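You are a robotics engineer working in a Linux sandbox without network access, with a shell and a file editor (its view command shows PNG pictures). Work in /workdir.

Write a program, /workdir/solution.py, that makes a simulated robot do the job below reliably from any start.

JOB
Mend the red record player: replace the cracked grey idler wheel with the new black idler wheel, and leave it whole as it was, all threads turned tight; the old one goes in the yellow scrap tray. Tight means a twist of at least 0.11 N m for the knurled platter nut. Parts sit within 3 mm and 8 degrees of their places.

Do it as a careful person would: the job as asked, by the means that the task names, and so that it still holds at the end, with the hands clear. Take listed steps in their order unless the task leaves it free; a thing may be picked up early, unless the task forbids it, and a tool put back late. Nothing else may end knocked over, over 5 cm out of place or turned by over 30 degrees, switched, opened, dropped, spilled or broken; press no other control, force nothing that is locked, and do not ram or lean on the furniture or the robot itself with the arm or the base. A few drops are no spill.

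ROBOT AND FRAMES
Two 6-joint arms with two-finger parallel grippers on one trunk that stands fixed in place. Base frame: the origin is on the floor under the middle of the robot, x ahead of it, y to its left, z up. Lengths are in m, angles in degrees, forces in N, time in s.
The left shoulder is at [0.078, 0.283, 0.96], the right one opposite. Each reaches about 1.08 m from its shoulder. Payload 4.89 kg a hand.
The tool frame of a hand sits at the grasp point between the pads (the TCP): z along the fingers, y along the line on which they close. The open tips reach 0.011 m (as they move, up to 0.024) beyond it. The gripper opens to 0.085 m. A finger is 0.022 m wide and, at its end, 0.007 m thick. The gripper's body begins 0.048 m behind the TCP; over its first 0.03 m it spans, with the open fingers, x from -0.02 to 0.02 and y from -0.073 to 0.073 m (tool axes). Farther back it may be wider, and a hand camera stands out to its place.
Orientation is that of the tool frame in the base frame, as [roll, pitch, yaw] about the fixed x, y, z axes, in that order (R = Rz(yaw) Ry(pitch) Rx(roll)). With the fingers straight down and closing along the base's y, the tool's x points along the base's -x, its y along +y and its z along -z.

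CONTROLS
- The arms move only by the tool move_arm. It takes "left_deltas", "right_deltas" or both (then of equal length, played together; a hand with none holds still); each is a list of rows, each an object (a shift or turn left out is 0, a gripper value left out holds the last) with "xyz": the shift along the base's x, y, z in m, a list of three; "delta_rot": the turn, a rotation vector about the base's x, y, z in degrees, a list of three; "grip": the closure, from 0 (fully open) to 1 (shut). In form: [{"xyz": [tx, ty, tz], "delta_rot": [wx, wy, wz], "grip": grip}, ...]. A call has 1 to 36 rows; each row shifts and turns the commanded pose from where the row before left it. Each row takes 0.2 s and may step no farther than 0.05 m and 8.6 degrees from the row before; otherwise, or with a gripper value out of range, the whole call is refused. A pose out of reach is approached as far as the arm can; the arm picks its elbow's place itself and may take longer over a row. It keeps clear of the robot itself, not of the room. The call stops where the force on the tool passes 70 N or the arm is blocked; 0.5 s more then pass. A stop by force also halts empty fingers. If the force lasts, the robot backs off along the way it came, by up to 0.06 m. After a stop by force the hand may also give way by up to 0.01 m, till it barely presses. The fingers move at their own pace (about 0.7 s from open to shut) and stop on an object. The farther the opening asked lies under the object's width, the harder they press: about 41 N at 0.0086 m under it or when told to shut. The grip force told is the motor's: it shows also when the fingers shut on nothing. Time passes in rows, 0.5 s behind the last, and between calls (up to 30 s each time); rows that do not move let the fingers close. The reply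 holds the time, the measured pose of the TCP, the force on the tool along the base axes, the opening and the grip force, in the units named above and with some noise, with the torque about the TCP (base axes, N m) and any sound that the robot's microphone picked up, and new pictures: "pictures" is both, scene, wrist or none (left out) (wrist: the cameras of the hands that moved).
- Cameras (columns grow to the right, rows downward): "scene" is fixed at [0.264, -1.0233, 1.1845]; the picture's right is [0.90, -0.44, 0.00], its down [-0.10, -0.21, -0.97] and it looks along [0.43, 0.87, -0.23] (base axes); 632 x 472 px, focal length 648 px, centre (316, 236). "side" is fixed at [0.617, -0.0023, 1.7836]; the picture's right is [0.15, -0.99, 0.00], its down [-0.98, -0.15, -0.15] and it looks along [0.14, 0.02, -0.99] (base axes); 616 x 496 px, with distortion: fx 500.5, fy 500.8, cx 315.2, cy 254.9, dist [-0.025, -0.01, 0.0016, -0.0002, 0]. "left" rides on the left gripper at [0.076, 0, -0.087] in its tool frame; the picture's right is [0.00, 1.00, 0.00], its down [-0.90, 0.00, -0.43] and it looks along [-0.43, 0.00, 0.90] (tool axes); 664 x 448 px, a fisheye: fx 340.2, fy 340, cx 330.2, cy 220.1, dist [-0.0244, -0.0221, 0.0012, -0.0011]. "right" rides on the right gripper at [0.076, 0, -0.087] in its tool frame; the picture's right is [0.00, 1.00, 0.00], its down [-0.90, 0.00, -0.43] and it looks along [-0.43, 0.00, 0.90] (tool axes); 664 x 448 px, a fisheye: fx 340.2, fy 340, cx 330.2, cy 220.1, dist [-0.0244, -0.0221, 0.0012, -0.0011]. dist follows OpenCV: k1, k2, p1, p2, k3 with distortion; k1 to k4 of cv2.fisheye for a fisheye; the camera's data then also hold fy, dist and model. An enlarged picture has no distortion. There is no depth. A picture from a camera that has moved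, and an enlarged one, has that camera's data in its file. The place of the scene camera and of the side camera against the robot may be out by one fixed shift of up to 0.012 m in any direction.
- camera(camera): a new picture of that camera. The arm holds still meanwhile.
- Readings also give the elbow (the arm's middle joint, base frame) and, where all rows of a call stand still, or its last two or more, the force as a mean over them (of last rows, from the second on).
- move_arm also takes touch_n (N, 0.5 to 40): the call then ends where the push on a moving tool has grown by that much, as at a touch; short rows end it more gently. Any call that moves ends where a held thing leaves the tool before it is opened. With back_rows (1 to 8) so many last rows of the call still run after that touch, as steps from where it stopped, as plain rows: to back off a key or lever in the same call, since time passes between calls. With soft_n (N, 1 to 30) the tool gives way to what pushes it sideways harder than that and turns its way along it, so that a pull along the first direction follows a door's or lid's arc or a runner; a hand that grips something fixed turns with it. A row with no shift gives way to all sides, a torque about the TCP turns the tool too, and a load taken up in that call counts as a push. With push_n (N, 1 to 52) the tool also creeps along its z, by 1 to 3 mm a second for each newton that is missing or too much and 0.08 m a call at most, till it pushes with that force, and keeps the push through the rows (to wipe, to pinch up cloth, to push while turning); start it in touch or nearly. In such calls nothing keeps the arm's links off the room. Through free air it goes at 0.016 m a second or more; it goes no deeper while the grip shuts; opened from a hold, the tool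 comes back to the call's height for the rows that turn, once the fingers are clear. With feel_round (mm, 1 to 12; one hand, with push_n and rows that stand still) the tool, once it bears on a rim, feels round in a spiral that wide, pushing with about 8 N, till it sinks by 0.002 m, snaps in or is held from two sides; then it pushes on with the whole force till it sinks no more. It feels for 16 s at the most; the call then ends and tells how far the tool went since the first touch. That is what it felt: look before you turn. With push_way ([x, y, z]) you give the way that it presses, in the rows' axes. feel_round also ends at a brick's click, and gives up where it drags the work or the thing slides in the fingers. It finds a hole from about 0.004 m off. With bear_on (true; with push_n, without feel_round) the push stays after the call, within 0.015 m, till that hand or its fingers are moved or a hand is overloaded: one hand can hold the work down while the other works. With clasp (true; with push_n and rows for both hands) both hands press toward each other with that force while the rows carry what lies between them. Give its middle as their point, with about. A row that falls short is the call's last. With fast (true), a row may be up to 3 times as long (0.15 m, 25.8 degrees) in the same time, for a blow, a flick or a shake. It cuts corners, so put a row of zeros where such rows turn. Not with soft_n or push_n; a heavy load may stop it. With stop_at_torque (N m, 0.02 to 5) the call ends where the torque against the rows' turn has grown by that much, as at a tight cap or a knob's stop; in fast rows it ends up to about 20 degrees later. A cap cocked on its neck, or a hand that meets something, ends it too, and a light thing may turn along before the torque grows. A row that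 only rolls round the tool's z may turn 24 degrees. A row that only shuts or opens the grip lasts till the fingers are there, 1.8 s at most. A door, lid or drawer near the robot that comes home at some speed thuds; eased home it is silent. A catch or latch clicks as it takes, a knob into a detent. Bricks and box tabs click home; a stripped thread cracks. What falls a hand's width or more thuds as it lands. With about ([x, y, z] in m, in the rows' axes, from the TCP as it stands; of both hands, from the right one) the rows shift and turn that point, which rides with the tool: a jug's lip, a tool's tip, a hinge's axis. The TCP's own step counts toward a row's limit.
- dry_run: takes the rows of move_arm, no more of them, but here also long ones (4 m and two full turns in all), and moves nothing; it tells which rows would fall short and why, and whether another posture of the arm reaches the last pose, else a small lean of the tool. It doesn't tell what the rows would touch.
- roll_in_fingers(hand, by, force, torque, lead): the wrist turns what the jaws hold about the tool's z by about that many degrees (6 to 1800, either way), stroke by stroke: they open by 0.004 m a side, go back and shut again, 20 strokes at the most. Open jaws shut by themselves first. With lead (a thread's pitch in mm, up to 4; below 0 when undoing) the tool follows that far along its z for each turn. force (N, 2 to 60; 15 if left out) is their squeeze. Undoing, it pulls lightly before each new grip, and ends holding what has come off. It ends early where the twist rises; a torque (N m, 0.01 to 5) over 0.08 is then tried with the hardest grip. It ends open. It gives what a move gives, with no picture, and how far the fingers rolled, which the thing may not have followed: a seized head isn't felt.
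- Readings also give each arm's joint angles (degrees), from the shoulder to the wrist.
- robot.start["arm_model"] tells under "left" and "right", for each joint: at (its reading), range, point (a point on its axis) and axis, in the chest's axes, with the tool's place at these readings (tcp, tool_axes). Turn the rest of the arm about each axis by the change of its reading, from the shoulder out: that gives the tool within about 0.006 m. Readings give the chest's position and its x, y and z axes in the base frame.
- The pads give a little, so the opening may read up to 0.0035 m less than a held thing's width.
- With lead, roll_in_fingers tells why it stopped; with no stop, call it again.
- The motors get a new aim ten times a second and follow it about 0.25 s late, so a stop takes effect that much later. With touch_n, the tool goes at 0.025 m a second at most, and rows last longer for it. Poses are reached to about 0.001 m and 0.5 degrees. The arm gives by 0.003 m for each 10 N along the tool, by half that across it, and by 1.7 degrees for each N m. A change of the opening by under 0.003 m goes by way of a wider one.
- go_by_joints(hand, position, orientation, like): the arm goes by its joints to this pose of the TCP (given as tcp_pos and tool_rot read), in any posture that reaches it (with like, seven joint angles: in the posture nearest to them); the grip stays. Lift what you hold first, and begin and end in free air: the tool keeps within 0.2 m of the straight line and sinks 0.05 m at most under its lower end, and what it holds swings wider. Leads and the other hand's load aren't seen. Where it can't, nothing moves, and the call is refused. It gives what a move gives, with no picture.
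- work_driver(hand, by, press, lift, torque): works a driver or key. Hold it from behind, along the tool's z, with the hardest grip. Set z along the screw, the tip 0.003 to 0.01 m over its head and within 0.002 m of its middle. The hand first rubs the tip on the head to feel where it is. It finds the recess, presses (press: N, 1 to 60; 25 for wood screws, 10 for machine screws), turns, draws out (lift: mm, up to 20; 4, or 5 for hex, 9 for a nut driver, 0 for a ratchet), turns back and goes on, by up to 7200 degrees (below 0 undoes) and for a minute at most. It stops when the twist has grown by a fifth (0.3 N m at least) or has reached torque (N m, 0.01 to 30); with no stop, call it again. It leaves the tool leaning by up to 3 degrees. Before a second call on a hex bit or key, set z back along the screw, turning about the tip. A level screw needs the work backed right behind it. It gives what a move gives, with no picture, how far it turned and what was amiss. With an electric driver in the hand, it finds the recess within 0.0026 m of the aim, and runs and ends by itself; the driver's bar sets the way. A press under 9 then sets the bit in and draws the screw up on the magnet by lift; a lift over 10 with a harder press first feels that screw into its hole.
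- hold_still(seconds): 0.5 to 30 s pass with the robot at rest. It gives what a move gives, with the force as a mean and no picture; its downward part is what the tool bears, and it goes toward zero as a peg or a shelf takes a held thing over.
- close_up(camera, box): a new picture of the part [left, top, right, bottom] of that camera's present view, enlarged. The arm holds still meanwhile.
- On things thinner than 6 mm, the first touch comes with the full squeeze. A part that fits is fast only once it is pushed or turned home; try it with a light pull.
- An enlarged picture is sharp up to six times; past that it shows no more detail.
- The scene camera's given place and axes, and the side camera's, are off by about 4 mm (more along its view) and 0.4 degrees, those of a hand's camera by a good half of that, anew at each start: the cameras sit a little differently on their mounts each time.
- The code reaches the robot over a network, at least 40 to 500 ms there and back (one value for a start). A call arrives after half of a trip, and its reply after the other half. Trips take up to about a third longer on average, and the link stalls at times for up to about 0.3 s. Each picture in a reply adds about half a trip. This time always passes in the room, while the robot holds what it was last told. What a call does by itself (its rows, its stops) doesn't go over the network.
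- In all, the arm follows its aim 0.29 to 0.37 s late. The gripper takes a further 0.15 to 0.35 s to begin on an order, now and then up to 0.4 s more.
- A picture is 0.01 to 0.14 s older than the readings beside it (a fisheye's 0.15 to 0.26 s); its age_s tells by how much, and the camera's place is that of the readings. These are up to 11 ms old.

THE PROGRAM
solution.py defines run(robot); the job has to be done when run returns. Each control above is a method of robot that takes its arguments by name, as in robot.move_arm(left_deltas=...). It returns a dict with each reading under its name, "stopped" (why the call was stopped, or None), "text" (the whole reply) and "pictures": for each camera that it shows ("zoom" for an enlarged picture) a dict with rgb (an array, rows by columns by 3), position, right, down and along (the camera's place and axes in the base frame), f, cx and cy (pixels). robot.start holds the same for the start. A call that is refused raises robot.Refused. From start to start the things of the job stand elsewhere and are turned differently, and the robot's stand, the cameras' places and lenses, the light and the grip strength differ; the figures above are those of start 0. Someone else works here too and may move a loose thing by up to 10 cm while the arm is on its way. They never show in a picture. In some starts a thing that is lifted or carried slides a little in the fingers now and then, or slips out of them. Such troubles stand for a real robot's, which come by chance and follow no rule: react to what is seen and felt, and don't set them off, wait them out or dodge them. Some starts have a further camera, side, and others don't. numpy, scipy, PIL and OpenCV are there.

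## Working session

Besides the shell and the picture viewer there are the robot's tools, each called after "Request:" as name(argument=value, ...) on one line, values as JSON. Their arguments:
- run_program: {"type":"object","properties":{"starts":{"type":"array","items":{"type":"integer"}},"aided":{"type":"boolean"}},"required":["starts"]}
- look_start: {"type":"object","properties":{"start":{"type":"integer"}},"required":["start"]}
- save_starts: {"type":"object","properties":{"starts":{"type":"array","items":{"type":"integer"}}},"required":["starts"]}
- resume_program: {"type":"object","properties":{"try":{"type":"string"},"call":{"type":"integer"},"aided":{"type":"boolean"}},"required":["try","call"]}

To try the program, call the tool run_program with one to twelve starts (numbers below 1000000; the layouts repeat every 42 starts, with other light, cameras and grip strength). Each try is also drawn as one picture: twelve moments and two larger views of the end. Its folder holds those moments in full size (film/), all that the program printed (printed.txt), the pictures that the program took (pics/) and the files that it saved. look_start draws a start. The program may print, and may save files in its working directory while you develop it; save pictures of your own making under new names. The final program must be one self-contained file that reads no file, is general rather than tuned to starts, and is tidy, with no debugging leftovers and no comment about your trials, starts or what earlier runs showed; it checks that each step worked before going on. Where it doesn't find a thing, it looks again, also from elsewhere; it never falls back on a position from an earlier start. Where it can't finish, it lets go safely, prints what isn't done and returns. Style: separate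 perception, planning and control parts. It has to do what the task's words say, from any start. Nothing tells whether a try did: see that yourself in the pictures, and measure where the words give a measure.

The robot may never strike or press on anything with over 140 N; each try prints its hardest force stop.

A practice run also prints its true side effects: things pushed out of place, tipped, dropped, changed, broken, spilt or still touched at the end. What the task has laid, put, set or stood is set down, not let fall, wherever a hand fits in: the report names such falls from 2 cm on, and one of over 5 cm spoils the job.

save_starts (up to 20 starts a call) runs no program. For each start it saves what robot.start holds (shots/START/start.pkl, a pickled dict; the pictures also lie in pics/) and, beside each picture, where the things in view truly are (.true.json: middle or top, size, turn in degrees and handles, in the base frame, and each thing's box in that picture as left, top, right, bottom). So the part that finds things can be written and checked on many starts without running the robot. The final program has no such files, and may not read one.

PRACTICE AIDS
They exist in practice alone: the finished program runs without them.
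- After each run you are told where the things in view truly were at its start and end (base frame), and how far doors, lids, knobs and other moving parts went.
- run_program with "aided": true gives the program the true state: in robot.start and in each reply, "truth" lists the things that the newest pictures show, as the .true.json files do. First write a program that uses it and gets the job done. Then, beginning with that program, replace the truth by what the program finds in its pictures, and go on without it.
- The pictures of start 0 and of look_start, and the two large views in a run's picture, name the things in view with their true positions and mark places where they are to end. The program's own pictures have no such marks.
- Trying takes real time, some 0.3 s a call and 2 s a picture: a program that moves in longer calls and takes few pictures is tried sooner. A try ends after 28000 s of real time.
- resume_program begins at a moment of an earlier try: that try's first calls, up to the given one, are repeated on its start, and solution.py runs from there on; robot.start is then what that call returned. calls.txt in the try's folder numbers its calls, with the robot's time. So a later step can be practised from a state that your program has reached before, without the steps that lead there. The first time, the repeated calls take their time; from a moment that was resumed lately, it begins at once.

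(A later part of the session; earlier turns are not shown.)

```bash
cd /workdir; cat src/40_planning.py src/50_control.py
```

```text
# =============================================================================
# Planning
# =============================================================================

ARM_BASE = {'left': np.array([0.06, 0.42, 0.96]), 'right': np.array([0.06, -0.42, 0.96])}
ARM_OFFSET = {'left': 0.134, 'right': -0.134}
ARM_STRETCH, WRIST_LINK, WRIST_TO_TCP, WRIST_ROLL = 0.8126, 0.100, 0.242, 165.0
FULL_OPENING, FINGER_HALF_WIDTH, FINGER_ROOM = 0.085, 0.011, 0.014
FINGERS_DOWN = Rotation.from_euler('xyz', [180, 0, 180], degrees=True)
CAMERA_PLACE = np.array([0.076, 0.0, -0.087])
WRIST_POINTS = np.array([0.05 * heading(around) - behind * UP for around in range(0, 360, 45)
                         for behind in (0.10, 0.15, 0.20)])
CLEAR_SIGHT = unit([-0.2, 0.0, 1.0])
HOVER = 0.035
GRID_STEP = 0.004
WALL_MARGIN = np.array([0.10, -0.055])


def swing(axis):
    """The shortest turn that takes the vertical to this axis."""
    return Rotation.from_rotvec(np.cross(UP, axis) / np.sinc(angle_between(UP, axis) / 180))


def tool_rotation(yaw, axis=UP):
    """Fingers pointing against the axis; at a yaw of 0 they close along the base's y."""
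    return swing(axis) * Rotation.from_euler('z', yaw, degrees=True) * FINGERS_DOWN


def yaw_and_axis(rotation):
    axis = -rotation.apply(UP)
    return bearing((swing(axis).inv() * rotation).apply([-1.0, 0.0, 0.0])), axis


def frames_between(start, goal, shares):
    """Poses on the way between two; the yaw never passes the back, where the wrist has its stop."""
    (yaw0, axis0), (yaw1, axis1) = yaw_and_axis(start.rotation), yaw_and_axis(goal.rotation)
    return [Frame(start.position + share * (goal.position - start.position),
                  tool_rotation(yaw0 + share * (yaw1 - yaw0), unit(axis0 + share * (axis1 - axis0))))
            for share in shares]


def backed_off(frame, distance=HOVER):
    return frame.shifted(-distance * frame.rotation.apply(UP))


def outward(side, point):
    return bearing(point - ARM_BASE[side])


def reaches(bench, side, frame, spare=0.0):
    """Whether an arm gets to a pose of the tool, with some stretch to spare and clear of the wall."""
    yaw, axis = yaw_and_axis(frame.rotation)
    wrist = frame.position + WRIST_TO_TCP * axis - ARM_BASE[side]
    radial = np.sqrt(max(wrist[:2] @ wrist[:2] - ARM_OFFSET[side] ** 2, 0.01))
    plane = bearing(wrist) + np.degrees(np.arctan2(ARM_OFFSET[side], radial))
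    forearm_end = radial * heading(plane) + wrist[2] * UP - WRIST_LINK * unit(np.cross(heading(plane + 90), axis))
    return (np.linalg.norm(forearm_end) <= ARM_STRETCH - spare and abs(yaw - plane) <= WRIST_ROLL
            and not any(bench.is_near_wall(ARM_BASE[side] + joint, spare) for joint in (wrist, forearm_end)))


def tip_reach(gap):
    """How far the fingertips stand beyond the TCP at an opening."""
    return float(np.sqrt(0.0575 ** 2 - (gap / 2 - 0.0055) ** 2)) - 0.033


def fingertip_points(gap):
    return np.array([(x * FINGER_HALF_WIDTH, side * (gap / 2 + y), tip_reach(gap))
                     for x in (-1, -0.5, 0, 0.5, 1) for y in (0.0, 0.007) for side in (-1, 1)])


def hand_points(gap):
    """The low corners of fingers, knuckles, palm and camera, in the tool's axes."""
    sections = ((0.014, gap / 2 + 0.020, tip_reach(gap) - 0.036), (0.020, gap / 2 + 0.031, -0.048))
    upper = [(i * x, side * y, z) for x, y, z in sections for i in (-1, 0, 1) for side in (-1, 1)]
    camera = [(0.092, y, -0.079) for y in (-0.018, 0.0, 0.018)]
    return np.vstack([fingertip_points(gap), upper, camera])


def underside_points(part, pose):
    u, v = across(pose.axis)
    ticks = np.linspace(-1, 1, 9)
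    return np.array([pose.top - part.height * pose.axis + part.radius * (a * u + b * v)
                     for a in ticks for b in ticks if np.hypot(a, b) < 1.05])


def top_above_support(part, axis):
    """How high the middle of a part's top is over the surface that its lowest edge rests on."""
    return part.height * axis[2] + part.radius * np.hypot(axis[0], axis[1])


def planned_hold(part, lean=0.0):
    """A part's pose in the tool's axes when it is taken with the fingers leaning so far."""
    turn = Rotation.from_euler('y', lean, degrees=True)
    inset = np.interp(lean, (0, 20), (FINGER_HALF_WIDTH, 0.005))
    low_corner = np.array([FINGER_HALF_WIDTH, 0.0, tip_reach(part.width)])
    return Pose(low_corner - turn.apply([inset, 0.0, part.bite]), turn.apply(-UP))


def frame_for(hold, pose, yaw):
    """The pose of the tool that brings a held part to a pose."""
    rotation = tool_rotation(yaw, pose.axis) * swing(-hold.axis).inv()
    return Frame(pose.top - rotation.apply(hold.top), rotation)


class Bench:
    """What is known about the bench and the things on it."""

    def __init__(self):
        self.level = NOMINAL_BENCH_HEIGHT
        self.grid = plane_grid(np.array([0.85, 0.1, self.level]), UP, 0.7, GRID_STEP)
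        self.bare = np.zeros(self.grid.shape[:2], bool)
        self.outline = np.zeros_like(self.bare)
        self.corner = np.full(2, np.inf)
        self.player = self.pin = self.tray = self.platter_spot = None
        self.places = {}
        self.last_seen = {}
        self.false_alarms = []

    @property
    def work_yaw(self):
        """The hand's yaw at which the fingers pass between the idler wheel and its neighbours."""
        return self.player.yaw % 180 - 90

    def add_bare(self, seen):
        """Take in more bare bench, and with it the bench's outline and its front left corner."""
        self.bare |= seen
        solid = cv2.morphologyEx(self.bare.astype(np.uint8), cv2.MORPH_OPEN, np.ones((5, 5), np.uint8))
        if solid.any():
            self.outline = cv2.fillConvexPoly(0 * solid, cv2.convexHull(cv2.findNonZero(solid)), 1) > 0
            points = self.grid[solid > 0][:, :2]
            self.corner = points[np.argmax(points[:, 1] - 2 * points[:, 0])]

    def is_near_wall(self, point, spare):
        """A wall stands past the bench's left end, a little way back from its front edge."""
        return bool(np.all(point[:2] > self.corner + WALL_MARGIN - spare))

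    def seat(self, part):
        pin = self.player.point(IDLER_PIN) if self.pin is None else self.pin
        return Pose(at_height(self.player.origin if part in (NUT, PLATTER) else pin, self.level + part.seat))

    def is_on_seat(self, part, pose):
        seat = self.seat(part)
        return flat_distance(pose.top, seat.top) < 0.005 and pose.top[2] > seat.top[2] - 0.004

    def is_in_tray(self, point):
        return bool(np.all(np.abs(self.tray.local(point)) < TRAY_HALF))

    def forget(self, part, where):
        self.places.pop(part, None)
        self.last_seen[part] = where

    def doubt(self, part):
        """Unless a part is on its seat, look for it elsewhere before trusting its place again."""
        pose = self.places[part]
        if not self.is_on_seat(part, pose):
            self.false_alarms.append(pose.top)
            self.forget(part, self.last_seen.get(part, pose.top))

    def cells(self, points):
        index = np.clip(np.round((points - self.grid[0, 0]) / GRID_STEP).astype(int), 0, len(self.grid) - 1)
        return index[..., 1], index[..., 0]

    def is_bare(self, points):
        return self.bare[self.cells(points)]

    def distances(self, point):
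        return np.linalg.norm(self.grid[..., :2] - point[:2], axis=-1)

    def may_hold(self, part, points):
        """Where a part's top can be: over the bench, within reach, not in mid air, nor where a look misled."""
        allowed = self.outline & (np.minimum(*map(self.distances, ARM_BASE.values())) < 1.07)
        for point in self.false_alarms:
            allowed &= self.distances(point) > 0.012
        raised = points[..., 2] > self.level + part.height + BOARD_HEIGHT
        unsupported = self.is_bare(points) & (self.surface(points, part.radius) <= self.level)
        return allowed[self.cells(points)] & ~(raised & unsupported)

    def rule_out(self, point, radius):
        self.bare &= self.distances(point) > radius

    def surface(self, points, margin=0.0, without=None):
        """The height of the highest known thing within the margin of each point."""
        def within(offsets, half, rounding):
            return np.linalg.norm(np.maximum(np.abs(offsets) - half, 0.0), axis=-1) <= rounding + margin

        shapes = []
        if self.player:
            local = self.player.local(points)
            shapes += [(within(local - centre, half, rounding), self.level + top)
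                       for centre, half, rounding, top in PLAYER_BLOCKS]
        if self.tray:
            local = self.tray.local(points)
            walls = np.any(np.abs(local) > TRAY_HALF - TRAY_FLOOR - margin, axis=-1)
            shapes.append((within(local, TRAY_HALF, 0.0), self.level + np.where(walls, TRAY_HEIGHT, TRAY_FLOOR)))
        for part, pose in self.places.items():
            if part is not without:
                offsets = points[..., :2] - pose.top[:2]
                shoulder = PLATTER_MAT.depth if part is PLATTER else 0.0
                shapes += [(within(offsets, 0.0, part.width / 2), pose.top[2]),
                           (within(offsets, 0.0, part.radius), pose.top[2] - shoulder)]
        return np.max([np.full(points.shape[:-1], self.level), *(inside * top for inside, top in shapes)], axis=0)

    def clearance(self, frame, tool_points, margin, without=None):
        points = frame.position + frame.rotation.apply(tool_points)
        return float(np.min(points[:, 2] - self.surface(points, margin, without)))

    def free_spots(self, part, radius, near):
        """Places for a part with bare bench for this radius around, nearest first."""
        free = self.bare & (self.surface(self.grid, without=part) <= self.level)
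        if self.platter_spot is not None and part is not PLATTER:
            free &= self.distances(self.platter_spot) > PLATTER.radius
        room = cv2.distanceTransform(free.astype(np.uint8), cv2.DIST_L2, 5) * GRID_STEP
        spots = self.grid[::3, ::3][room[::3, ::3] >= radius]
        return spots[np.argsort(np.linalg.norm(spots[:, :2] - near[:2], axis=1))]

    def resting(self, part, seen, camera):
        """A seen pose, moved along the line of sight onto the surface that it lies on."""
        pose = seen if seen.tilt > 5 else replace(seen, axis=UP)
        lift = top_above_support(part, pose.axis)
        supports = [self.level, self.level + BOARD_HEIGHT, self.seat(part).top[2] - lift,
                    *self.surface(underside_points(part, pose), without=part)]
        z = min(supports, key=lambda support: abs(support + lift - pose.top[2])) + lift
        if pose.top[2] > z + 0.005:
            return pose
        return replace(pose, top=camera + (pose.top - camera) * (z - camera[2]) / (pose.top[2] - camera[2]))


def plan_route(bench, start, goal, tool_points):
    """Waypoints that lead up, over and down, no higher than the things on the way ask for."""
    frames = frames_between(start, goal, np.linspace(0, 1, 40))
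    floor = bench.level + BOARD_HEIGHT
    height = 0.010 + max(max(frame.position[2] - bench.clearance(frame, tool_points, 0.015),
                             floor - frame.rotation.apply(tool_points)[:, 2].min()) for frame in frames)
    rise, fall = (height - frame.position[2] for frame in (start, goal))
    return [*([start.shifted(rise * UP)] if rise > 0.002 else []),
            *([goal.shifted(fall * UP)] if fall > 0.002 else []), goal]


def plan_view(bench, side, target, distance):
    """A pose of the tool from which its camera sees the target clear of the fingers, or None."""
    yaw = outward(side, target)
    for farther, lean in product((0.0, 0.04, 0.08, 0.12), range(0, 45, 5)):
        rotation = tool_rotation(yaw, leaning(yaw, lean))
        frame = Frame(target - rotation.apply(CAMERA_PLACE + (distance + farther) * CLEAR_SIGHT), rotation)
        if reaches(bench, side, frame, 0.01):
            return frame
    return None


def plan_grasp(bench, side, part, pose, leans, best_yaw):
    """The most upright pose of the tool that takes a part without meeting anything else, or None."""
    gap = part.width + FINGER_ROOM
    points = np.vstack([hand_points(gap), hand_points(part.width)])
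    on_bench = pose.tilt < 5 and pose.top[2] < bench.level + part.height + 0.004
    options = []
    for lean in leans:
        for turn in range(-120, 121, 10):
            frame = frame_for(planned_hold(part, lean), pose, best_yaw + turn)
            if not (reaches(bench, side, frame) and reaches(bench, side, backed_off(frame))):
                continue
            overlap = max(0.0, -bench.clearance(frame, points, 0.003, without=part))
            tips = frame.position + frame.rotation.apply(fingertip_points(gap))
            clutter = 1 - bench.is_bare(tips).mean() if on_bench else 0.0
            slant = angle_between(yaw_and_axis(frame.rotation)[1], UP)
            if overlap < 0.004 and slant < 50:
                options.append((0.5 * slant + 0.5 * lean + 0.1 * abs(turn) + 10000 * overlap + 120 * clutter, frame))
    return min(options, key=lambda option: option[0])[1] if options else None


def plan_parking(bench, side, part, hold, near):
    """A pose of the tool that stands a held part on free bench where the left hand can take it, or None."""
    points = hand_points(part.width + FINGER_ROOM)
    spare = 0.02 if side == 'left' else 0.005

    def standing(side, hold, spot):
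        yaw = bench.work_yaw if side == 'left' else outward(side, spot)
        frame = frame_for(hold, Pose(at_height(spot, bench.level + part.height)), yaw)
        frame = frame.shifted(max(0.0, bench.level - frame.to_base(Pose(points)).top[:, 2].min()) * UP)
        works = (reaches(bench, side, frame, spare) and reaches(bench, side, frame.shifted(0.08 * UP), spare)
                 and bench.clearance(frame, points, 0.010, without=part) > -0.001)
        return frame if works else None

    for spot in chain(*(bench.free_spots(part, max(part.radius, 0.022) + room, near) for room in (0.022, 0.008))):
        frame = standing('left', planned_hold(part), spot) and standing(side, hold, spot)
        if frame:
            return frame
    return None


def plan_turning(bench, part, near):
    """A free spot where the left hand can turn a part over, and the poses of the tool that do it.

    The fingers take the part leaning one way and leave it on its rim, leaning the other way.
    They swing back on either side of it, take it again and leave it on its other face.
    """
    points = np.vstack([hand_points(part.width + FINGER_ROOM), hand_points(part.width), WRIST_POINTS])
    taking, swung, leaving = (planned_hold(part, lean).axis for lean in (35, -10, -55))
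    flat, on_rim = part.height / 2, part.radius

    def middle(before, after):
        """Where the part's middle is held so that the fingertips just clear the bench at both its heights."""
        tips = fingertip_points(part.width)
        return ((tips @ taking).min() + before - 0.0004) * taking + ((tips @ leaving).min() + after - 0.0004) * leaving

    first, second = middle(flat, on_rim), middle(on_rim, flat)
    stages = ((flat, first, taking), (on_rim, first, leaving), (on_rim, (first + second) / 2, swung),
              (on_rim, second, taking), (flat, second, leaving))

    def works(frame):
        low = np.array([p for p in frame.position + frame.rotation.apply(points) if p[2] < bench.level + 0.05])
        return (reaches(bench, 'left', frame, 0.03) and bench.clearance(frame, points, 0.010) > -0.001
                and bench.is_bare(low).mean() > 0.95)

    for spot, turn in product(bench.free_spots(part, 0.05, near)[::4], (125, 90, -90)):
        spot, yaw = at_height(spot, bench.level), outward('left', spot) + turn
        frames = [frame_for(Pose(held, up), Pose(spot + height * UP), yaw) for height, held, up in stages]
        if all(map(works, frames)):
            return Pose(spot + part.height * UP), frames
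    return None, None


def plan_fetch(bench, side, part, pose):
    """A grasp, leaning if need be, with which a hand can also set the part down for the left one, or None."""
    leans = [0, 10, 20, 30, 38]
    while leans and plan_parking(bench, side, part, planned_hold(part, leans[0]), pose.top) is None:
        leans.pop(0)
    return plan_grasp(bench, side, part, pose, leans, outward(side, pose.top))


def plan_scrapping(bench, side, part, hold):
    """A pose of the tool that lays a held part on the tray's floor, as flat and central as it can, or None."""
    points = hand_points(part.width + FINGER_ROOM)
    out = outward(side, bench.tray.origin)
    options = [(slant, (x, y), turn) for slant in range(0, 31, 6) for turn in range(-60, 61, 15)
               for x in (-0.022, -0.011, 0.0, 0.011, 0.022) for y in (-0.014, 0.0, 0.014)]
    for slant, offset, turn in sorted(options, key=lambda o: o[0] + 600 * np.hypot(*o[1]) + 0.03 * abs(o[2])):
        axis = leaning(out, slant)
        top = bench.tray.point(offset, bench.level + TRAY_FLOOR + top_above_support(part, axis))
        frame = frame_for(hold, Pose(top, axis), out + turn)
        if (reaches(bench, side, frame, 0.003) and reaches(bench, side, frame.shifted(0.08 * UP), 0.003)
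                and bench.clearance(frame, points, 0.007) > -0.003):
            return frame
    return None


def plan_search(bench, near):
    """Points on the bench to look at, beginning where a thing was last seen."""
    points = [np.array([x, y, bench.level]) for x in (0.72, 0.95) for y in np.arange(-0.4, 0.7, 0.2)]
    return [at_height(near, bench.level), *sorted(points, key=lambda point: flat_distance(point, near))]


# =============================================================================
# Control
# =============================================================================

MAX_ROWS = 36
STILL = {}


class Trouble(Exception):
    """A step did not work out; another attempt may."""


class Dropped(Trouble):
    """A part has left the fingers."""


def row(shift=(0.0, 0.0, 0.0), turn=(0.0, 0.0, 0.0)):
    return {'xyz': [float(v) for v in shift], 'delta_rot': [float(v) for v in turn]}


def grip_row(gap):
    return {'grip': float(np.clip(1 - gap / FULL_OPENING, 0.0, 1.0))}


def roll_rows(degrees, step):
    count = int(np.ceil(abs(degrees) / step))
    return [{'delta_rot': [0.0, 0.0, degrees / count]}] * count


def leg_rows(start, goal, step):
    """Rows from one pose to another that speed up and slow down gently."""
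    def rows_at(speeds):
        frames = [start, *frames_between(start, goal, np.cumsum(speeds) / np.sum(speeds))]
        return [row(b.position - a.position, (b.rotation * a.rotation.inv()).as_rotvec(degrees=True))
                for a, b in zip(frames, frames[1:])]

    turn = 10 * max(np.linalg.norm(r['delta_rot']) for r in rows_at(np.ones(10)))
    count = int(max(np.linalg.norm(goal.position - start.position) / step, turn / 7.8)) + 1
    return rows_at([0.25, 0.65, *[1.0] * (count - 1), 0.65, 0.25] if count > 1 else [0.5, 0.5])


class Arm:
    """One arm with its hand and camera. hold is the pose of the held part in the tool's axes."""

    def __init__(self, robot, side):
        self.robot, self.side, self.reading = robot, side, robot.start
        self.aim = self.first_frame = self.frame
        self.first_view = View(robot.start['pictures'][side])
        self.trim = np.zeros(6)
        self.part = self.hold = None
        self.sounds = []

    def read(self, name):
        return self.reading[f'{self.side}_{name}']

    @property
    def frame(self):
        return Frame(np.array(self.read('tcp_pos')), Rotation.from_euler('xyz', self.read('tool_rot'), degrees=True))

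    @property
    def gap(self):
        return self.read('finger_gap')

    @property
    def held_pose(self):
        return self.frame.to_base(self.hold)

    def heard(self, sound):
        return any(sound in line for line in self.sounds)

    def send(self, rows, **options):
        """Run rows and keep track of the commanded pose; tells whether the call was stopped."""
        self.reading = self.robot.move_arm(**{f'{self.side}_deltas': rows}, **options)
        self.sounds += [line for line in self.reading['text'].splitlines() if line.startswith('heard')]
        position, rotation = self.aim.position, self.aim.rotation
        for step in rows:
            position = position + step.get('xyz', 0.0)
            rotation = Rotation.from_rotvec(step.get('delta_rot', np.zeros(3)), degrees=True) * rotation
        miss, twist = self.frame.position - position, (self.frame.rotation * rotation.inv()).as_rotvec()
        share = 0.3 if np.linalg.norm(miss) < 0.004 and np.linalg.norm(twist) < 0.03 else 1.0
        if self.reading['stopped'] and 'touch_n' in options:
            way = unit(rows[0]['xyz'])
            miss, twist, share = (miss @ way) * way, 0.0 * twist, 1.0
        elif self.reading['stopped'] or 'push_n' in options:
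            share = 1.0
        self.aim = Frame(position + share * miss, Rotation.from_rotvec(share * twist) * rotation)
        if self.part and self.gap < self.part.width - 0.006:
            raise Dropped(f'the {self.part.name} slipped out of the fingers')
        return bool(self.reading['stopped'])

    def move(self, *waypoints, gap=None, pause=0):
        """Go through poses in free air; with a gap the fingers are set on the way."""
        step = 0.035 if self.part else 0.048
        rows = [r for start, goal in zip((self.aim, *waypoints), waypoints) for r in leg_rows(start, goal, step)]
        rows += [STILL] * pause
        if gap is not None and abs(gap - self.gap) > 0.003:
            rows[0] = {**rows[0], **grip_row(gap)}
        for first in range(0, len(rows), MAX_ROWS):
            if self.send(rows[first:first + MAX_ROWS]):
                raise Trouble(f'the {self.side} arm was stopped on its way')
        if np.linalg.norm(self.frame.position - waypoints[-1].position) > 0.004:
            self.send(leg_rows(self.aim, waypoints[-1], step) + [STILL] * pause)
        if np.linalg.norm(self.frame.position - waypoints[-1].position) > 0.008:
            raise Trouble(f'the {self.side} arm fell short of its goal')

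    def touch(self, shift, force, step=0.0015):
        """Move slowly until the push has grown by the force; tells whether it has."""
        count = int(np.clip(np.ceil(np.linalg.norm(shift) / step), 1, MAX_ROWS))
        return self.send([row(shift / count)] * count, touch_n=force)

    def grasp(self, part, pose):
        """Shut the fingers on a part that lies between them at this pose; tells whether they hold it."""
        self.send([grip_row(0.0), STILL])
        if abs(self.gap - part.width) > 0.003:
            self.send([grip_row(max(self.gap, part.width) + FINGER_ROOM)])
            return False
        hold = self.frame.to_tool(pose)
        self.sounds.clear()
        self.part, self.hold = part, Pose(hold.top * [1, 0, 1], unit(hold.axis * [1, 0, 1]))
        return True

    def release(self, room=FINGER_ROOM):
        gap = self.gap + room
        self.part = self.hold = None
        self.send([grip_row(gap)])

    def picture(self):
        return self.robot.camera(camera=self.side)['pictures'][self.side]

    def close_up(self, point, radius):
        """An enlarged picture of what lies within the radius of a point."""
        point = self.first_frame.to_base(self.frame.to_tool(Pose(point))).top
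        size = np.array(self.first_view.rgb.shape[1::-1])
        half = min(max(radius / self.first_view.pixel_size(point), 30.0), size[1] / 2 - 1)
        centre = np.clip(self.first_view.project(point), half, size - 1 - half)
        box = [int(v) for v in (*(centre - half), *(centre + half))]
        return self.robot.close_up(camera=self.side, box=box)['pictures']['zoom']
```

```bash
cd /workdir; cat src/60_job.py; cat flip.py; cat show.sh rep.sh
```

```text
# =============================================================================
# The job
# =============================================================================

ATTEMPTS = 6
REST = {'left': Frame(np.array([0.58, 0.48, 0.98]), FINGERS_DOWN),
        'right': Frame(np.array([0.58, -0.46, 0.98]), FINGERS_DOWN)}
SURVEY = (('right', (0.90, -0.12)), ('right', (0.76, -0.06)), ('left', (0.78, 0.52)), ('left', (0.80, 0.22)))
STROKE = 288.0                          # a whole number of the nut's flats
STROKE_LEAD = THREAD_PITCH * STROKE / 360
SNUG_TORQUE, TIGHT_TORQUE = 0.10, 0.27  # the second is well over the 0.11 N m asked for


class Mender:
    """The steps of the repair. Each one checks its outcome and raises Trouble if it is wrong."""

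    def __init__(self, robot):
        self.left, self.right = Arm(robot, 'left'), Arm(robot, 'right')
        self.bench = Bench()
        self.free_strokes = self.strokes_on = 0

    # ---- Getting about

    def travel(self, arm, goal, gap=None, pause=0):
        if goal is None:
            raise Trouble(f'the {arm.side} hand has no way to get there')
        other = self.right if arm is self.left else self.left
        if goal is not REST[arm.side] and abs(other.frame.position[1] - goal.position[1]) < 0.45:
            self.rest(other)
        points = hand_points(max(arm.gap, gap or 0.0))
        if arm.part:
            points = np.vstack([points, underside_points(arm.part, arm.hold)])
        arm.move(*plan_route(self.bench, arm.aim, goal, points), gap=gap, pause=pause)

    def rest(self, arm):
        if np.linalg.norm(arm.frame.position - REST[arm.side].position) > 0.02:
            self.travel(arm, REST[arm.side])

    # ---- Looking

    def note(self, arm, picture):
        view = View(picture, arm.trim)
        self.bench.add_bare(bare_bench(view, self.bench.grid))
        return view

    def look_at(self, arm, target, distance):
        self.travel(arm, plan_view(self.bench, arm.side, target, distance), None if arm.part else FULL_OPENING, pause=2)
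        return self.note(arm, arm.picture())

    def views_around(self, near):
        """Pictures of the bench, from the place given outward, each by the hand that suits it."""
        for target in plan_search(self.bench, near):
            arm = self.left if target[1] > 0.0 else self.right
            if plan_view(self.bench, arm.side, target, 0.30):
                yield arm, self.look_at(arm, target, 0.30)

    def identify(self, arm, view, part, heights):
        """The pose of a part if it is in the picture that this hand has just taken, or None."""
        for guess in spot_candidates(view, part, heights, self.bench.may_hold)[:3]:
            pose = recognise_part(arm.close_up(guess.top, part.width / 2 + 0.015), arm.trim, part, guess)
            if pose:
                return pose
        return None

    def survey(self):
        """Find the free bench, the tray, the new wheel and the player."""
        bench = self.bench
        for arm in (self.left, self.right):
            self.note(arm, arm.first_view.picture)
        for side, place in SURVEY:
            arm = self.left if side == 'left' else self.right
            view = self.look_at(arm, at_height(place, bench.level), 0.34)
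            if side == 'right':
                bench.tray = find_tray(view, bench.level) or bench.tray
            if side == 'right' and NEW_WHEEL not in bench.places:
                pose = self.identify(arm, view, NEW_WHEEL, [bench.level + NEW_WHEEL.height + BOARD_HEIGHT / 2])
                if pose:
                    bench.places[NEW_WHEEL] = pose
        for arm, view in chain([(arm, view)], self.views_around(at_height(SURVEY[-1][1], 0.0))):
            hubs = spot_candidates(view, PLATTER, [bench.level + PLATTER.seat], bench.may_hold)
            if hubs:
                bench.player = Layout(hubs[0].top, find_player_yaw(view, hubs[0].top, bench.level))
                bench.places.update({part: bench.seat(part) for part in (NUT, PLATTER, CAP, OLD_WHEEL)})
                return
        raise Trouble('the record player is not in sight')

    def gauge(self):
        """Feel the height of the nut, then fit its place and the left camera's mount to pictures of it."""
        arm, bench = self.left, self.bench

        def over(pose, yaw):
            return backed_off(frame_for(planned_hold(NUT), pose, yaw))

        nut = bench.seat(NUT)
        self.travel(arm, over(nut, 0.0).shifted(0.01 * UP), NUT.width + FINGER_ROOM, pause=2)
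        nut = follow_part(arm.close_up(nut.top, 0.036), arm.trim, NUT, nut, 0.02, 0.008, 0.0)
        if nut is None:
            raise Trouble('the platter nut is not in sight')
        arm.move(Frame(nut.top + (tip_reach(0.0) + 0.016) * UP, FINGERS_DOWN), gap=0.0, pause=4)
        if not arm.touch(-0.028 * UP, 3.0):
            raise Trouble('the platter nut was not felt')
        nut = Pose(at_height(nut.top, arm.frame.position[2] - tip_reach(0.0)))
        bench.level = nut.top[2] - NUT.seat
        arm.move(over(nut, 0.0), gap=NUT.width + FINGER_ROOM, pause=3)
        pictures = [arm.close_up(nut.top, 0.026)]
        for turn in (STROKE / 2 - 36, 36 - STROKE):
            arm.send(roll_rows(turn, 22) + [STILL] * 2)
            pictures.append(arm.close_up(nut.top, 0.026))
        nut, support, trim = calibrate_camera(pictures, arm.trim, NUT, nut, 0.0, 0.0)
        if support < 0.5:
            raise Trouble('the pictures of the platter nut do not agree')
        arm.trim, bench.player.origin = trim, nut.top
        bench.places.update({part: bench.seat(part) for part in (NUT, PLATTER, CAP, OLD_WHEEL)})

    def align_right_camera(self):
        """Correct the right camera's place so that it sees the nut where the left hand found it."""
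        arm, nut = self.right, self.bench.seat(NUT)
        self.travel(arm, plan_view(self.bench, arm.side, nut.top, 0.20), pause=2)
        picture = arm.close_up(nut.top, 0.030)
        seen = follow_part(picture, arm.trim, NUT, nut, 0.015, 0.008, 0.0)
        if seen is None:
            raise Trouble('the right camera does not see the platter nut')
        arm.trim = arm.trim + np.append((nut.top - seen.top) @ View(picture).axes, np.zeros(3))

    def reserve_platter_spot(self):
        """Choose where the platter will stand, so that no small part is set down there."""
        frame = plan_parking(self.bench, 'left', PLATTER, planned_hold(PLATTER), self.bench.player.origin)
        if frame is None:
            self.look_at(self.left, at_height(SURVEY[2][1], self.bench.level), 0.28)
            raise Trouble('there is no room for the platter on the bench')
        self.bench.platter_spot = frame.position

    def search(self, part):
        bench = self.bench
        near = bench.last_seen.get(part, at_height(SURVEY[0][1], 0.0))
        heights = [bench.level + support + part.height for support in (BOARD_HEIGHT / 2, DECK_HEIGHT + 0.005)]
        if part is NUT:
            heights.append(bench.level + NUT.seat - 0.005)
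        for arm, view in self.views_around(near):
            pose = self.identify(arm, view, part, heights)
            if pose:
                bench.places[part] = bench.resting(part, pose, view.position)
                return
        bench.false_alarms.clear()
        raise Trouble(f'the {part.name} is not in sight')

    def look_closely(self, arm, part, expected):
        """The pose of a part that lies in front of the fingers, near where it is expected, or None."""
        picture = arm.close_up(expected.top, part.width / 2 + 0.014)
        seen = follow_part(picture, arm.trim, part, expected, 0.012, 0.003, 6.0)
        return seen and self.bench.resting(part, seen, View(picture, arm.trim).position)

    def check_hold(self, arm):
        """See whether the held part has slid in the fingers, and go by where it is now."""
        expected = arm.held_pose
        picture = arm.close_up(expected.top, arm.part.width / 2 + 0.012)
        seen = find_held_part(picture, arm.trim, arm.part, expected, arm.frame.rotation.apply([0.0, 1.0, 0.0]))
        if seen is None:
            raise Trouble(f'the {arm.part.name} is no longer held squarely')
        arm.hold = arm.frame.to_tool(seen)

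    # ---- Taking hold

    def approach(self, arm, part, plan):
        """Bring the open fingers round a part, after a last look at it; gives its pose."""
        bench = self.bench
        for _ in range(3):
            expected = bench.places[part]
            grasp = plan(expected)
            if grasp is None:
                bench.doubt(part)
                raise Trouble(f'the {part.name} lies where no hand can take it')
            self.travel(arm, backed_off(grasp), part.width + FINGER_ROOM, pause=2)
            pose = self.look_closely(arm, part, expected)
            if pose is None:
                bench.forget(part, expected.top)
                raise Trouble(f'the {part.name} is not where it was')
            bench.places[part] = pose
            if np.linalg.norm(pose.top - expected.top) < 0.008 and angle_between(pose.axis, expected.axis) < 8:
                break
        grasp = plan(pose)
        if grasp is None:
            raise Trouble(f'the fingers have no room round the {part.name}')
        arm.move(backed_off(grasp), backed_off(grasp, part.bite + 0.004))
        way = grasp.position - arm.aim.position
        if arm.touch(way, 4.0, 0.0025):
            arm.move(backed_off(arm.frame, 0.003))
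            if (grasp.position - arm.frame.position) @ unit(way) > part.bite - 0.002:
                raise Trouble(f'the fingers met something beside the {part.name}')
        return pose

    def pick(self, arm, part, plan):
        pose = self.approach(arm, part, plan)
        if not arm.grasp(part, pose):
            self.bench.doubt(part)
            raise Trouble(f'the fingers did not shut on the {part.name}')
        del self.bench.places[part]
        if self.bench.is_on_seat(part, pose):
            self.note_post(part, pose)
            if part is NUT:
                self.unscrew()
            if arm.touch((part.entry + 0.008) * UP, 25.0, 0.004):
                raise Trouble(f'the {part.name} does not come off')
        return pose

    def note_post(self, part, pose):
        """Correct the player's turn by a part that is seen on the idler pin."""
        bench = self.bench
        if part in (CAP, OLD_WHEEL) and pose.tilt < 3 and pose.top[2] < bench.seat(part).top[2] + 0.002:
            bench.pin = pose.top
            bench.player.yaw = bearing(pose.top - bench.player.origin) - bearing(IDLER_PIN)

    def left_grasp(self, part, pose):
        if part is NUT and self.bench.is_on_seat(part, pose):
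            return frame_for(planned_hold(NUT), pose, -STROKE / 2)
        return plan_grasp(self.bench, 'left', part, pose, [0], self.bench.work_yaw)

    def bring_within_reach(self, part):
        """Find a part and, if the left hand cannot take it squarely, have it set down in a better place."""
        bench = self.bench
        if part not in bench.places:
            self.search(part)
        if self.left_grasp(part, bench.places[part]) is None:
            arm = self.right if plan_fetch(bench, 'right', part, bench.places[part]) else self.left
            self.pick(arm, part, lambda pose: plan_fetch(bench, arm.side, part, pose))
            self.park(arm)

    def take(self, part):
        self.bring_within_reach(part)
        if self.pick(self.left, part, lambda pose: self.left_grasp(part, pose)).upside_down:
            self.turn_over()
            raise Trouble(f'the {part.name} lay upside down')

    # ---- Letting go

    def set_down(self, arm, goal):
        """Lower the held part until it rests, then let go."""
        part = arm.part
        self.travel(arm, goal and goal.shifted(0.012 * UP))
        if not arm.touch(-0.018 * UP, part.weight + 3.0) or arm.frame.position[2] > goal.position[2] + 0.009:
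            self.bench.rule_out(arm.held_pose.top, part.radius)
            raise Trouble(f'the {part.name} found no level rest')
        floor = goal.to_base(arm.hold)
        lying = at_height(arm.held_pose.top, floor.top[2] - top_above_support(part, floor.axis) + part.height)
        arm.release()
        self.bench.places[part] = Pose(lying)
        arm.move(arm.aim.shifted(HOVER * UP))

    def park(self, arm):
        self.set_down(arm, plan_parking(self.bench, arm.side, arm.part, arm.hold, arm.frame.position))

    def turn_over(self):
        """Stand the part in the left hand on free bench and turn it onto its other face."""
        arm, part = self.left, self.left.part
        spot, frames = plan_turning(self.bench, part, arm.frame.position)
        self.set_down(arm, spot and frame_for(arm.hold, spot, self.bench.work_yaw))
        take, on_rim, swung, take_again, leave = frames
        clear = 0.0035 * UP

        def quarter_turn(start, goal):
            arm.touch(start.position - arm.aim.position, 6.0, 0.0025)
            if not arm.grasp(part, spot):
                raise Trouble(f'the {part.name} could not be turned over')
            arm.move(start.shifted(HOVER * UP), goal.shifted(HOVER * UP), goal.shifted(clear), pause=2)
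            arm.touch(goal.position - arm.aim.position, 6.0)
            arm.release(0.006)

        self.travel(arm, take.shifted(0.02 * UP), part.width + FINGER_ROOM, pause=2)
        quarter_turn(take, on_rim)
        arm.move(on_rim.shifted(clear), swung.shifted(clear), take_again.shifted(clear), pause=2)
        quarter_turn(take_again, leave)
        arm.move(arm.aim.shifted(HOVER * UP))

    def lower_onto_post(self, yaw, play):
        """Feed the held part onto its pin or spindle until it is no more than the play above its seat."""
        arm, part = self.left, self.left.part
        seat = self.bench.seat(part)
        self.travel(arm, frame_for(arm.hold, seat.shifted((part.entry + 0.010) * UP), yaw), pause=2)
        self.check_hold(arm)
        arm.move(frame_for(arm.hold, seat.shifted((part.entry + 0.003) * UP), yaw))

        def height():
            return arm.held_pose.top[2] - seat.top[2]

        for _ in range(5):
            before = height()
            arm.touch(-(before + 0.007) * UP, part.weight + 4.0)
            if height() < -0.0045:
                raise Trouble(f'the {part.name} missed its place')
            if height() < play:
                return
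            if before - height() < 0.0005:
                arm.send([STILL] * 5, push_n=10.0, feel_round=4.0)
        raise Trouble(f'the {part.name} does not go on')

    def snap_on(self):
        arm = self.left
        for force in (13.0, 22.0):
            if not arm.heard('snap'):
                arm.touch(-0.012 * UP, force, 0.001)
        if not arm.heard('snap'):
            raise Trouble('the idler cap did not snap on')

    def confirm_seated(self, part):
        """Let go, lift the hand and see that the part sits where it belongs."""
        arm, bench = self.left, self.bench
        seat = bench.places[part] = bench.seat(part)
        arm.release()
        arm.move(arm.aim.shifted(HOVER * UP), pause=2)
        pose = self.look_closely(arm, part, seat)
        if pose is None:
            bench.forget(part, seat.top)
        else:
            bench.places[part] = pose
        if pose is None or np.linalg.norm(pose.top - seat.top) > 0.003 or pose.tilt > 6:
            raise Trouble(f'the {part.name} is not seen on its seat')

    # ---- The nut

    def regrip_nut(self, top, yaw):
        """Open, turn the wrist back to a yaw and take the nut again."""
        arm = self.left
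        pose = Pose(at_height(self.bench.seat(NUT).top, top))
        goal = frame_for(planned_hold(NUT), pose, yaw)
        arm.part = None
        arm.send([grip_row(NUT.width + 0.010)] + roll_rows(yaw - yaw_and_axis(arm.aim.rotation)[0], 23))
        arm.move(goal)
        if not arm.grasp(NUT, pose):
            raise Trouble('the fingers did not shut on the platter nut')

    def nut_is_free(self):
        return not self.left.touch(0.006 * UP, 3.0, 0.001)

    def unscrew(self):
        arm = self.left
        top = arm.held_pose.top[2]
        highest = self.bench.seat(NUT).top[2] + NUT.entry
        if top > highest - 0.003 and self.nut_is_free():
            return
        for strokes in range(1, 16):
            arm.send([row(1.5 * STROKE_LEAD * UP)] + roll_rows(STROKE, 21))
            top = min(top + STROKE_LEAD, highest)
            if self.nut_is_free():
                self.free_strokes = max(self.free_strokes, strokes - 3)
                return
            self.regrip_nut(top, -STROKE / 2)
        raise Trouble('the platter nut does not come off')

    def start_nut(self):
        """Set the nut on the spindle and turn it until the thread holds it."""
        arm = self.left
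        self.take(NUT)
        self.lower_onto_post(STROKE / 2, NUT.entry + 0.002)
        arm.send(roll_rows(-STROKE, 12), push_n=5.0, stop_at_torque=0.2)
        self.strokes_on = 1
        arm.send([row(0.001 * UP), STILL])
        if self.nut_is_free():
            raise Trouble('the thread of the platter nut did not catch')

    def tighten_nut(self):
        arm = self.left
        seat = self.bench.seat(NUT).top[2]
        for _ in range(15):
            self.regrip_nut(max(seat, seat + NUT.entry - (self.strokes_on + 1) * STROKE_LEAD), STROKE / 2)
            rows = roll_rows(-STROKE, 21 if self.strokes_on < self.free_strokes else 8)
            self.strokes_on += 1
            if arm.send(rows, stop_at_torque=SNUG_TORQUE) and self.nip_up(seat):
                return self.confirm_seated(NUT)
        raise Trouble('the platter nut does not get tight')

    def nip_up(self, seat):
        """Turn on in small steps; tells whether the twist has reached the tight torque."""
        arm = self.left
        if yaw_and_axis(arm.aim.rotation)[0] < -70:
            self.regrip_nut(seat, 0.0)
        for _ in range(45):
            arm.send(roll_rows(-1.5, 1.5))
            if arm.read('wrist_torque')[2] >= TIGHT_TORQUE:
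                return True
        return False

    # ---- The steps

    def take_off(self, part):
        self.take(part)
        self.park(self.left)

    def locate_tray(self):
        bench = self.bench
        near = bench.tray.origin if bench.tray else at_height(SURVEY[1][1], 0.0)
        for _, view in self.views_around(near):
            tray = find_tray(view, bench.level)
            if tray:
                bench.tray = tray
                return
        raise Trouble('the scrap tray is not in sight')

    def scrap_old_wheel(self):
        arm, bench = self.left, self.bench
        if bench.tray is None:
            self.locate_tray()
        self.take(OLD_WHEEL)
        bench.tray = find_tray(self.look_at(arm, bench.tray.origin, 0.21), bench.level) or bench.tray
        self.set_down(arm, plan_scrapping(bench, arm.side, OLD_WHEEL, arm.hold))
        view = self.look_at(arm, bench.tray.origin, 0.24)
        bench.tray = find_tray(view, bench.level)
        pose = self.look_closely(arm, OLD_WHEEL, bench.places[OLD_WHEEL])
        if not (bench.tray and pose and bench.is_in_tray(pose.top)):
            raise Trouble('the grey idler wheel is not seen in the scrap tray')

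    def put_on(self, part):
        self.take(part)
        self.lower_onto_post(self.bench.work_yaw, 0.0035)
        if part is CAP:
            self.snap_on()
        self.confirm_seated(part)

    def steps(self):
        return (('find the things on the bench', self.survey),
                ('measure the record player', self.gauge),
                ('align the right camera', self.align_right_camera),
                ('find room for the platter', self.reserve_platter_spot),
                ('bring the black idler wheel near', lambda: self.bring_within_reach(NEW_WHEEL)),
                ('take off the platter nut', lambda: self.take_off(NUT)),
                ('take off the platter', lambda: self.take_off(PLATTER)),
                ('take off the idler cap', lambda: self.take_off(CAP)),
                ('lay the grey idler wheel in the scrap tray', self.scrap_old_wheel),
                ('put on the black idler wheel', lambda: self.put_on(NEW_WHEEL)),
                ('press on the idler cap', lambda: self.put_on(CAP)),
                ('put on the platter', lambda: self.put_on(PLATTER)),
                ('start the platter nut on its thread', self.start_nut),
                ('turn the platter nut tight', self.tighten_nut))

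    def free_hands(self):
        """After trouble: note a dropped part as lost, and stand a held one on the bench."""
        for arm in (self.left, self.right):
            part = arm.part
            if part and arm.gap < part.width - 0.006:
                self.bench.forget(part, arm.held_pose.top)
                arm.release()
            elif part and arm.touch((part.entry + 0.008) * UP, 12.0, 0.002):
                self.bench.places[part] = arm.held_pose
                arm.release()
            elif part:
                self.park(arm)
            if arm.frame.position[2] < self.bench.level + 0.15:
                if arm.gap > 0.005 and arm.read('grasp_force') > 5:
                    arm.release()
                arm.move(arm.aim.shifted(0.02 * UP))

    def attempt(self, step):
        """Run a step until it works; gives the last trouble if it never does."""
        trouble = None
        for _ in range(ATTEMPTS):
            try:
                if trouble:
                    self.free_hands()
                step()
                return None
            except (Trouble, self.left.robot.Refused) as error:
                trouble = error
        return trouble

    def let_go(self):
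        """Lower whatever could not be stood on the bench until it rests on something, and open the hand."""
        for arm in (self.left, self.right):
            if arm.part:
                any(arm.touch(-0.05 * UP, arm.part.weight + 3.0) for _ in range(6))
                arm.release()
                arm.move(arm.aim.shifted(HOVER * UP))

    def withdraw(self):
        self.rest(self.left)
        self.rest(self.right)


def run(robot):
    mender = Mender(robot)
    steps = mender.steps()
    for index, (_, step) in enumerate(steps):
        trouble = mender.attempt(step)
        if trouble:
            mender.attempt(mender.free_hands)
            mender.attempt(mender.let_go)
            print(f'Stopped: {trouble}. Not done: ' + '; '.join(name for name, _ in steps[index:]) + '.')
            break
    mender.attempt(mender.withdraw)

# ---- practice only: turn parts over after they were stood on the bench ----
def _flip(self, part):
    _p('HARNESS FLIP', part.name)
    self.take(part)
    try: self.turn_over()
    except Trouble: self.free_hands()
    if BACK:
        self.travel(self.left, plan_view(self.bench, 'left', self.bench.places[part].top, 0.16), pause=2)
        self.left.close_up(self.bench.places[part].top, 0.04)
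        self.take(part); self.left.move(self.left.aim.shifted(0.03 * UP), pause=2)
        try: self.check_hold(self.left)
        except Trouble: pass
        self.turn_over()
    _p('HARNESS END')
_steps0 = Mender.steps
def _steps(self):
    out = []
    for name, step in _steps0(self):
        out.append((name, step))
        part = {'bring the black idler wheel near': NEW_WHEEL, 'take off the platter nut': NUT, 'take off the idler cap': CAP}.get(name)
        if part and part.name in FLIPS: out.append(('flip', lambda part=part: _flip(self, part)))
    return out
Mender.steps = _steps
show () 
{ 
    awk -v a="#$2 " -v b="#$3 " 'index($0,a){p=1} p{print} index($0,b){exit}' runs/$1/log.txt | grep -v '\. fit' | sed 's/stopped in row/stop/; s/(left hand): //; s/the force on the tool changed by as much as was asked.*arm back.//; s/; the commanded pose is now the[a-z ]*//; s/the force on the tool changed by as much as was asked; the/F/' | cut -c1-${4:-230}
}
#!/bin/bash
cd /workdir; n=${1:-$(ls runs | tail -1 | cut -c1-3)}
for d in runs/${n}_*; do echo "== ${d#runs/}: $(grep -h "TROUBLE\|leant\|INJECT\|Error" $d/log.txt | sed 's/^ *//; s/!! TROUBLE the //; s/@call /@/; s/^\(#[0-9]*\).*\(the [a-z]* [a-z]* leant[^|]*\).*/\1 \2/; s/INJECT \([a-z ]*\) P.*/[\1]/' | cut -c1-70 | tr '\n' ';')"; done
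```

```bash
cd /workdir; . ./show.sh; show 027_start0 122 142 260; echo ------; show 027_start12 205 226 260
```

```text
   #122 t297 l 1  F[713.9  83.9 756.8] y42 t0 f [0.0, 0.4, 0.0] tz -0.02 gap 30.1  
   #123 t299 l 2  F[714.2  84.9 791.4] y42 t0 f [-0.1, -0.4, 0.3] tz 0.02 gap 30.1  
HARNESS FLIP idler cap
> take idler cap
 > bring_within_reach idler cap
 > pick left idler cap .
  > approach left idler cap .
   #124 t300 l 4  F[714.   84.7 791.3] y43 t0 f [0.3, 0.0, 1.0] tz -0.01 gap 30.1  
   > look_closely left idler cap P[714.2  84.3 739.8] t0.0
    #125 close_up {'camera': 'left', 'box': [282, 195, 377, 289]}
       T white idler cap [0.716, 0.085, 0.735] [0.73, 0.74]
    = follow_part P[714.2  84.6 740.3] t0.5
   = look_closely P[714.4  84.8 739.8] t0.0
   #126 t303 l 4  F[713.6  83.7 768.3] y43 t0 f [-0.2, 0.3, 0.1] tz 0.0 gap 29.6  
   #127 t304 l 5 {'touch_n': 4.0} F[714.7  84.5 756.7] y43 t0 f [0.9, 0.3, 0.3] tz -0.01 gap 29.6  
  = approach P[714.4  84.8 739.8] t0.0
  #128 t307 l 2  F[714.7  84.4 756.8] y43 t0 f [0.6, -0.2, -0.3] tz -0.01 gap 16.1  
 = pick P[714.4  84.8 739.8] t0.0
> turn_over
 > set_down left F[677.9 563.9 756.8] y42 t0
  #129 t314 l 27  F[678.4 565.5 768.6] y42 t0 f [-0.6, 0.4, -0.1] tz 0.02 gap 16.1  
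  #130 t316 l 12 {'touch_n': 3.0} F[678.  564.5 756.7] y42 t0 f [-0.2, -0.7, 1.8] tz -0.03 gap 16.1 stop 11 F  
  #131 t318 l 1  F[678.  564.6 756.6] y42 t0 f [0.1, 0.4, 0.5] tz 0.03 gap 29.9  
  #132 t319 l 2  F[679.1 565.2 791. ] y42 t0 f [0.8, 0.8, 0.5] tz 0.02 gap 29.9  
 #133 t323 l 15  F[680.8 548.8 777.1] y103 t35 f [-0.3, -0.4, -0.2] tz -0.01 gap 29.9  
 #134 t325 l 9 {'touch_n': 6.0} F[681.6 548.  757.1] y103 t35 f [-0.7, 0.9, -0.5] tz 0.01 gap 29.7  
 #135 t328 l 2  F[681.7 547.7 757.9] y103 t35 f [1.1, -0.8, 3.1] tz -0.01 gap 0.0  
 #136 t329 l 1  F[680.7 548.4 756.7] y103 t35 f [0.0, -0.3, 0.3] tz 0.03 gap 29.8  
 !! TROUBLE the idler cap could not be turned over @call 136
> free_hands
 #137 t330 l 2  F[680.1 547.2 776.2] y103 t35 f [-0.1, 0.1, 0.1] tz -0.01 gap 29.8  
HARNESS END
> scrap_old_wheel
 > take grey idler wheel
  > bring_within_reach grey idler wheel
  > pick left grey idler wheel .
   > approach left grey idler wheel .
    #138 t336 l 22  F[794.  161.3 839.9] y42 t0 f [-0.1, -0.9, 0.0] tz 0.02 gap 58.1  
    > look_closely left grey idler wheel P[793.1 161.5 790.8] t0.0
     #139 close_up {'camera': 'left', 'box': [253, 165, 410, 322]}
        T cracked grey idler wheel [0.795, 0.163, 0.787] [0.782, 0.791]
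     = follow_part P[793.5 161.9 791.5] t0.5
    = look_closely P[793.8 162.2 790.8] t0.0
    #140 t338 l 4  F[794.1 162.3 817.5] y42 t0 f [0.2, 0.3, -0.6] tz 0.02 gap 58.1  
    #141 t340 l 5 {'touch_n': 4.0} F[793.5 162.7 805.1] y42 t0 f [-0.2, -1.4, -0.5] tz -0.01 gap 58.1  
   = approach P[793.8 162.2 790.8] t0.0
   #142 t342 l 2  F[793.8 162.5 805.3] y42 t0 f [0.1, 0.2, -0.3] tz -0.01 gap 43.9  
------
    #205 t448 l 5 {'touch_n': 4.0} F[664.4 492.3 756.2] y19 t0 f [0.1, -0.2, 0.1] tz 0.01 gap 29.6  
   = approach P[664.3 492.4 739.8] t0.0
   #206 t450 l 2  F[664.4 492.2 756.2] y19 t0 f [-0.1, -0.2, 0.0] tz -0.01 gap 15.7  
  = pick P[664.3 492.4 739.8] t0.0
  > turn_over
   > set_down left F[666.1 492.  756.2] y19 t0
    #207 t452 l 6  F[666.8 492.4 768. ] y19 t0 f [0.3, 0.6, -0.6] tz -0.01 gap 15.7  
    #208 t454 l 12 {'touch_n': 3.0} F[666.7 492.1 756.1] y19 t0 f [-0.3, -0.1, 0.0] tz -0.01 gap 15.7 stop 10 F  
    #209 t456 l 1  F[666.7 492.1 756.1] y19 t0 f [-0.2, 0.7, 0.3] tz -0.04 gap 29.4  
    #210 t457 l 2  F[664.8 491.3 790.6] y19 t0 f [-0.9, 0.1, -0.8] tz -0.02 gap 29.4  
   #211 t461 l 17  F[667.6 476.7 777.1] y97 t35 f [0.1, 1.4, 0.3] tz 0.05 gap 29.4  
   #212 t463 l 9 {'touch_n': 6.0} F[667.  477.1 757.2] y97 t35 f [0.5, 0.7, 0.7] tz 0.0 gap 29.4  
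   #213 t465 l 2  F[667.1 477.1 757.1] y97 t35 f [0.4, 0.7, -0.5] tz -0.01 gap 14.9  
   #214 t470 l 24  F[662.4 513.1 756. ] y97 t55 f [-0.2, -0.4, 0.2] tz -0.02 gap 14.9  
   #215 t472 l 3 {'touch_n': 6.0} F[664.2 513.7 753.8] y97 t55 f [0.3, 0.3, 0.1] tz 0.03 gap 14.9  
   #216 t473 l 1  F[664.2 513.8 753.8] y97 t55 f [-0.9, 0.3, 0.7] tz -0.02 gap 20.7  
   #217 t479 l 24  F[668.1 474.1 760.2] y97 t35 f [-0.6, -0.1, -0.1] tz -0.03 gap 20.7  
   #218 t480 l 2 {'touch_n': 6.0} F[667.5 473.  757. ] y97 t35 f [0.6, -0.1, -0.6] tz 0.01 gap 20.7  
   #219 t481 l 2  F[668.3 472.4 759.7] y97 t35 f [0.6, -1.9, 7.0] tz -0.03 gap 0.0  
   #220 t483 l 1  F[668.2 472.4 760. ] y97 t35 f [0.3, 0.8, 0.1] tz -0.01 gap 29.9  
   !! TROUBLE the idler cap could not be turned over @call 220
> free_hands
 #221 t484 l 2  F[667.7 473.9 776.5] y97 t35 f [-0.9, -0.4, -1.0] tz 0.0 gap 29.9  
> put_on idler cap
 > take idler cap
  > bring_within_reach idler cap
  > pick left idler cap .
   > approach left idler cap .
    #222 t488 l 17  F[666.5 492.8 790.3] y18 t0 f [-0.1, 0.3, 0.6] tz 0.02 gap 29.9  
    > look_closely left idler cap P[666.6 492.1 739.8] t0.0
     #223 close_up {'camera': 'left', 'box': [282, 193, 377, 288]}
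     = follow_part None
    !! TROUBLE the idler cap is not where it was @call 223
> free_hands
 #224 t490 l 2  F[666.3 492.  810.6] y18 t0 f [1.0, -0.4, -0.8] tz 0.03 gap 29.9  
> put_on idler cap
 > take idler cap
  > bring_within_reach idler cap
   > search idler cap
    > look_at left [666.6 492.1 729.8] 0.3
     #225 t492 l 8  F[683.2 494.2 936.7] y7 t0 f [0.8, 0.0, -0.7] tz 0.0 gap 85.1  
     #226 camera {'camera': 'left'}
```

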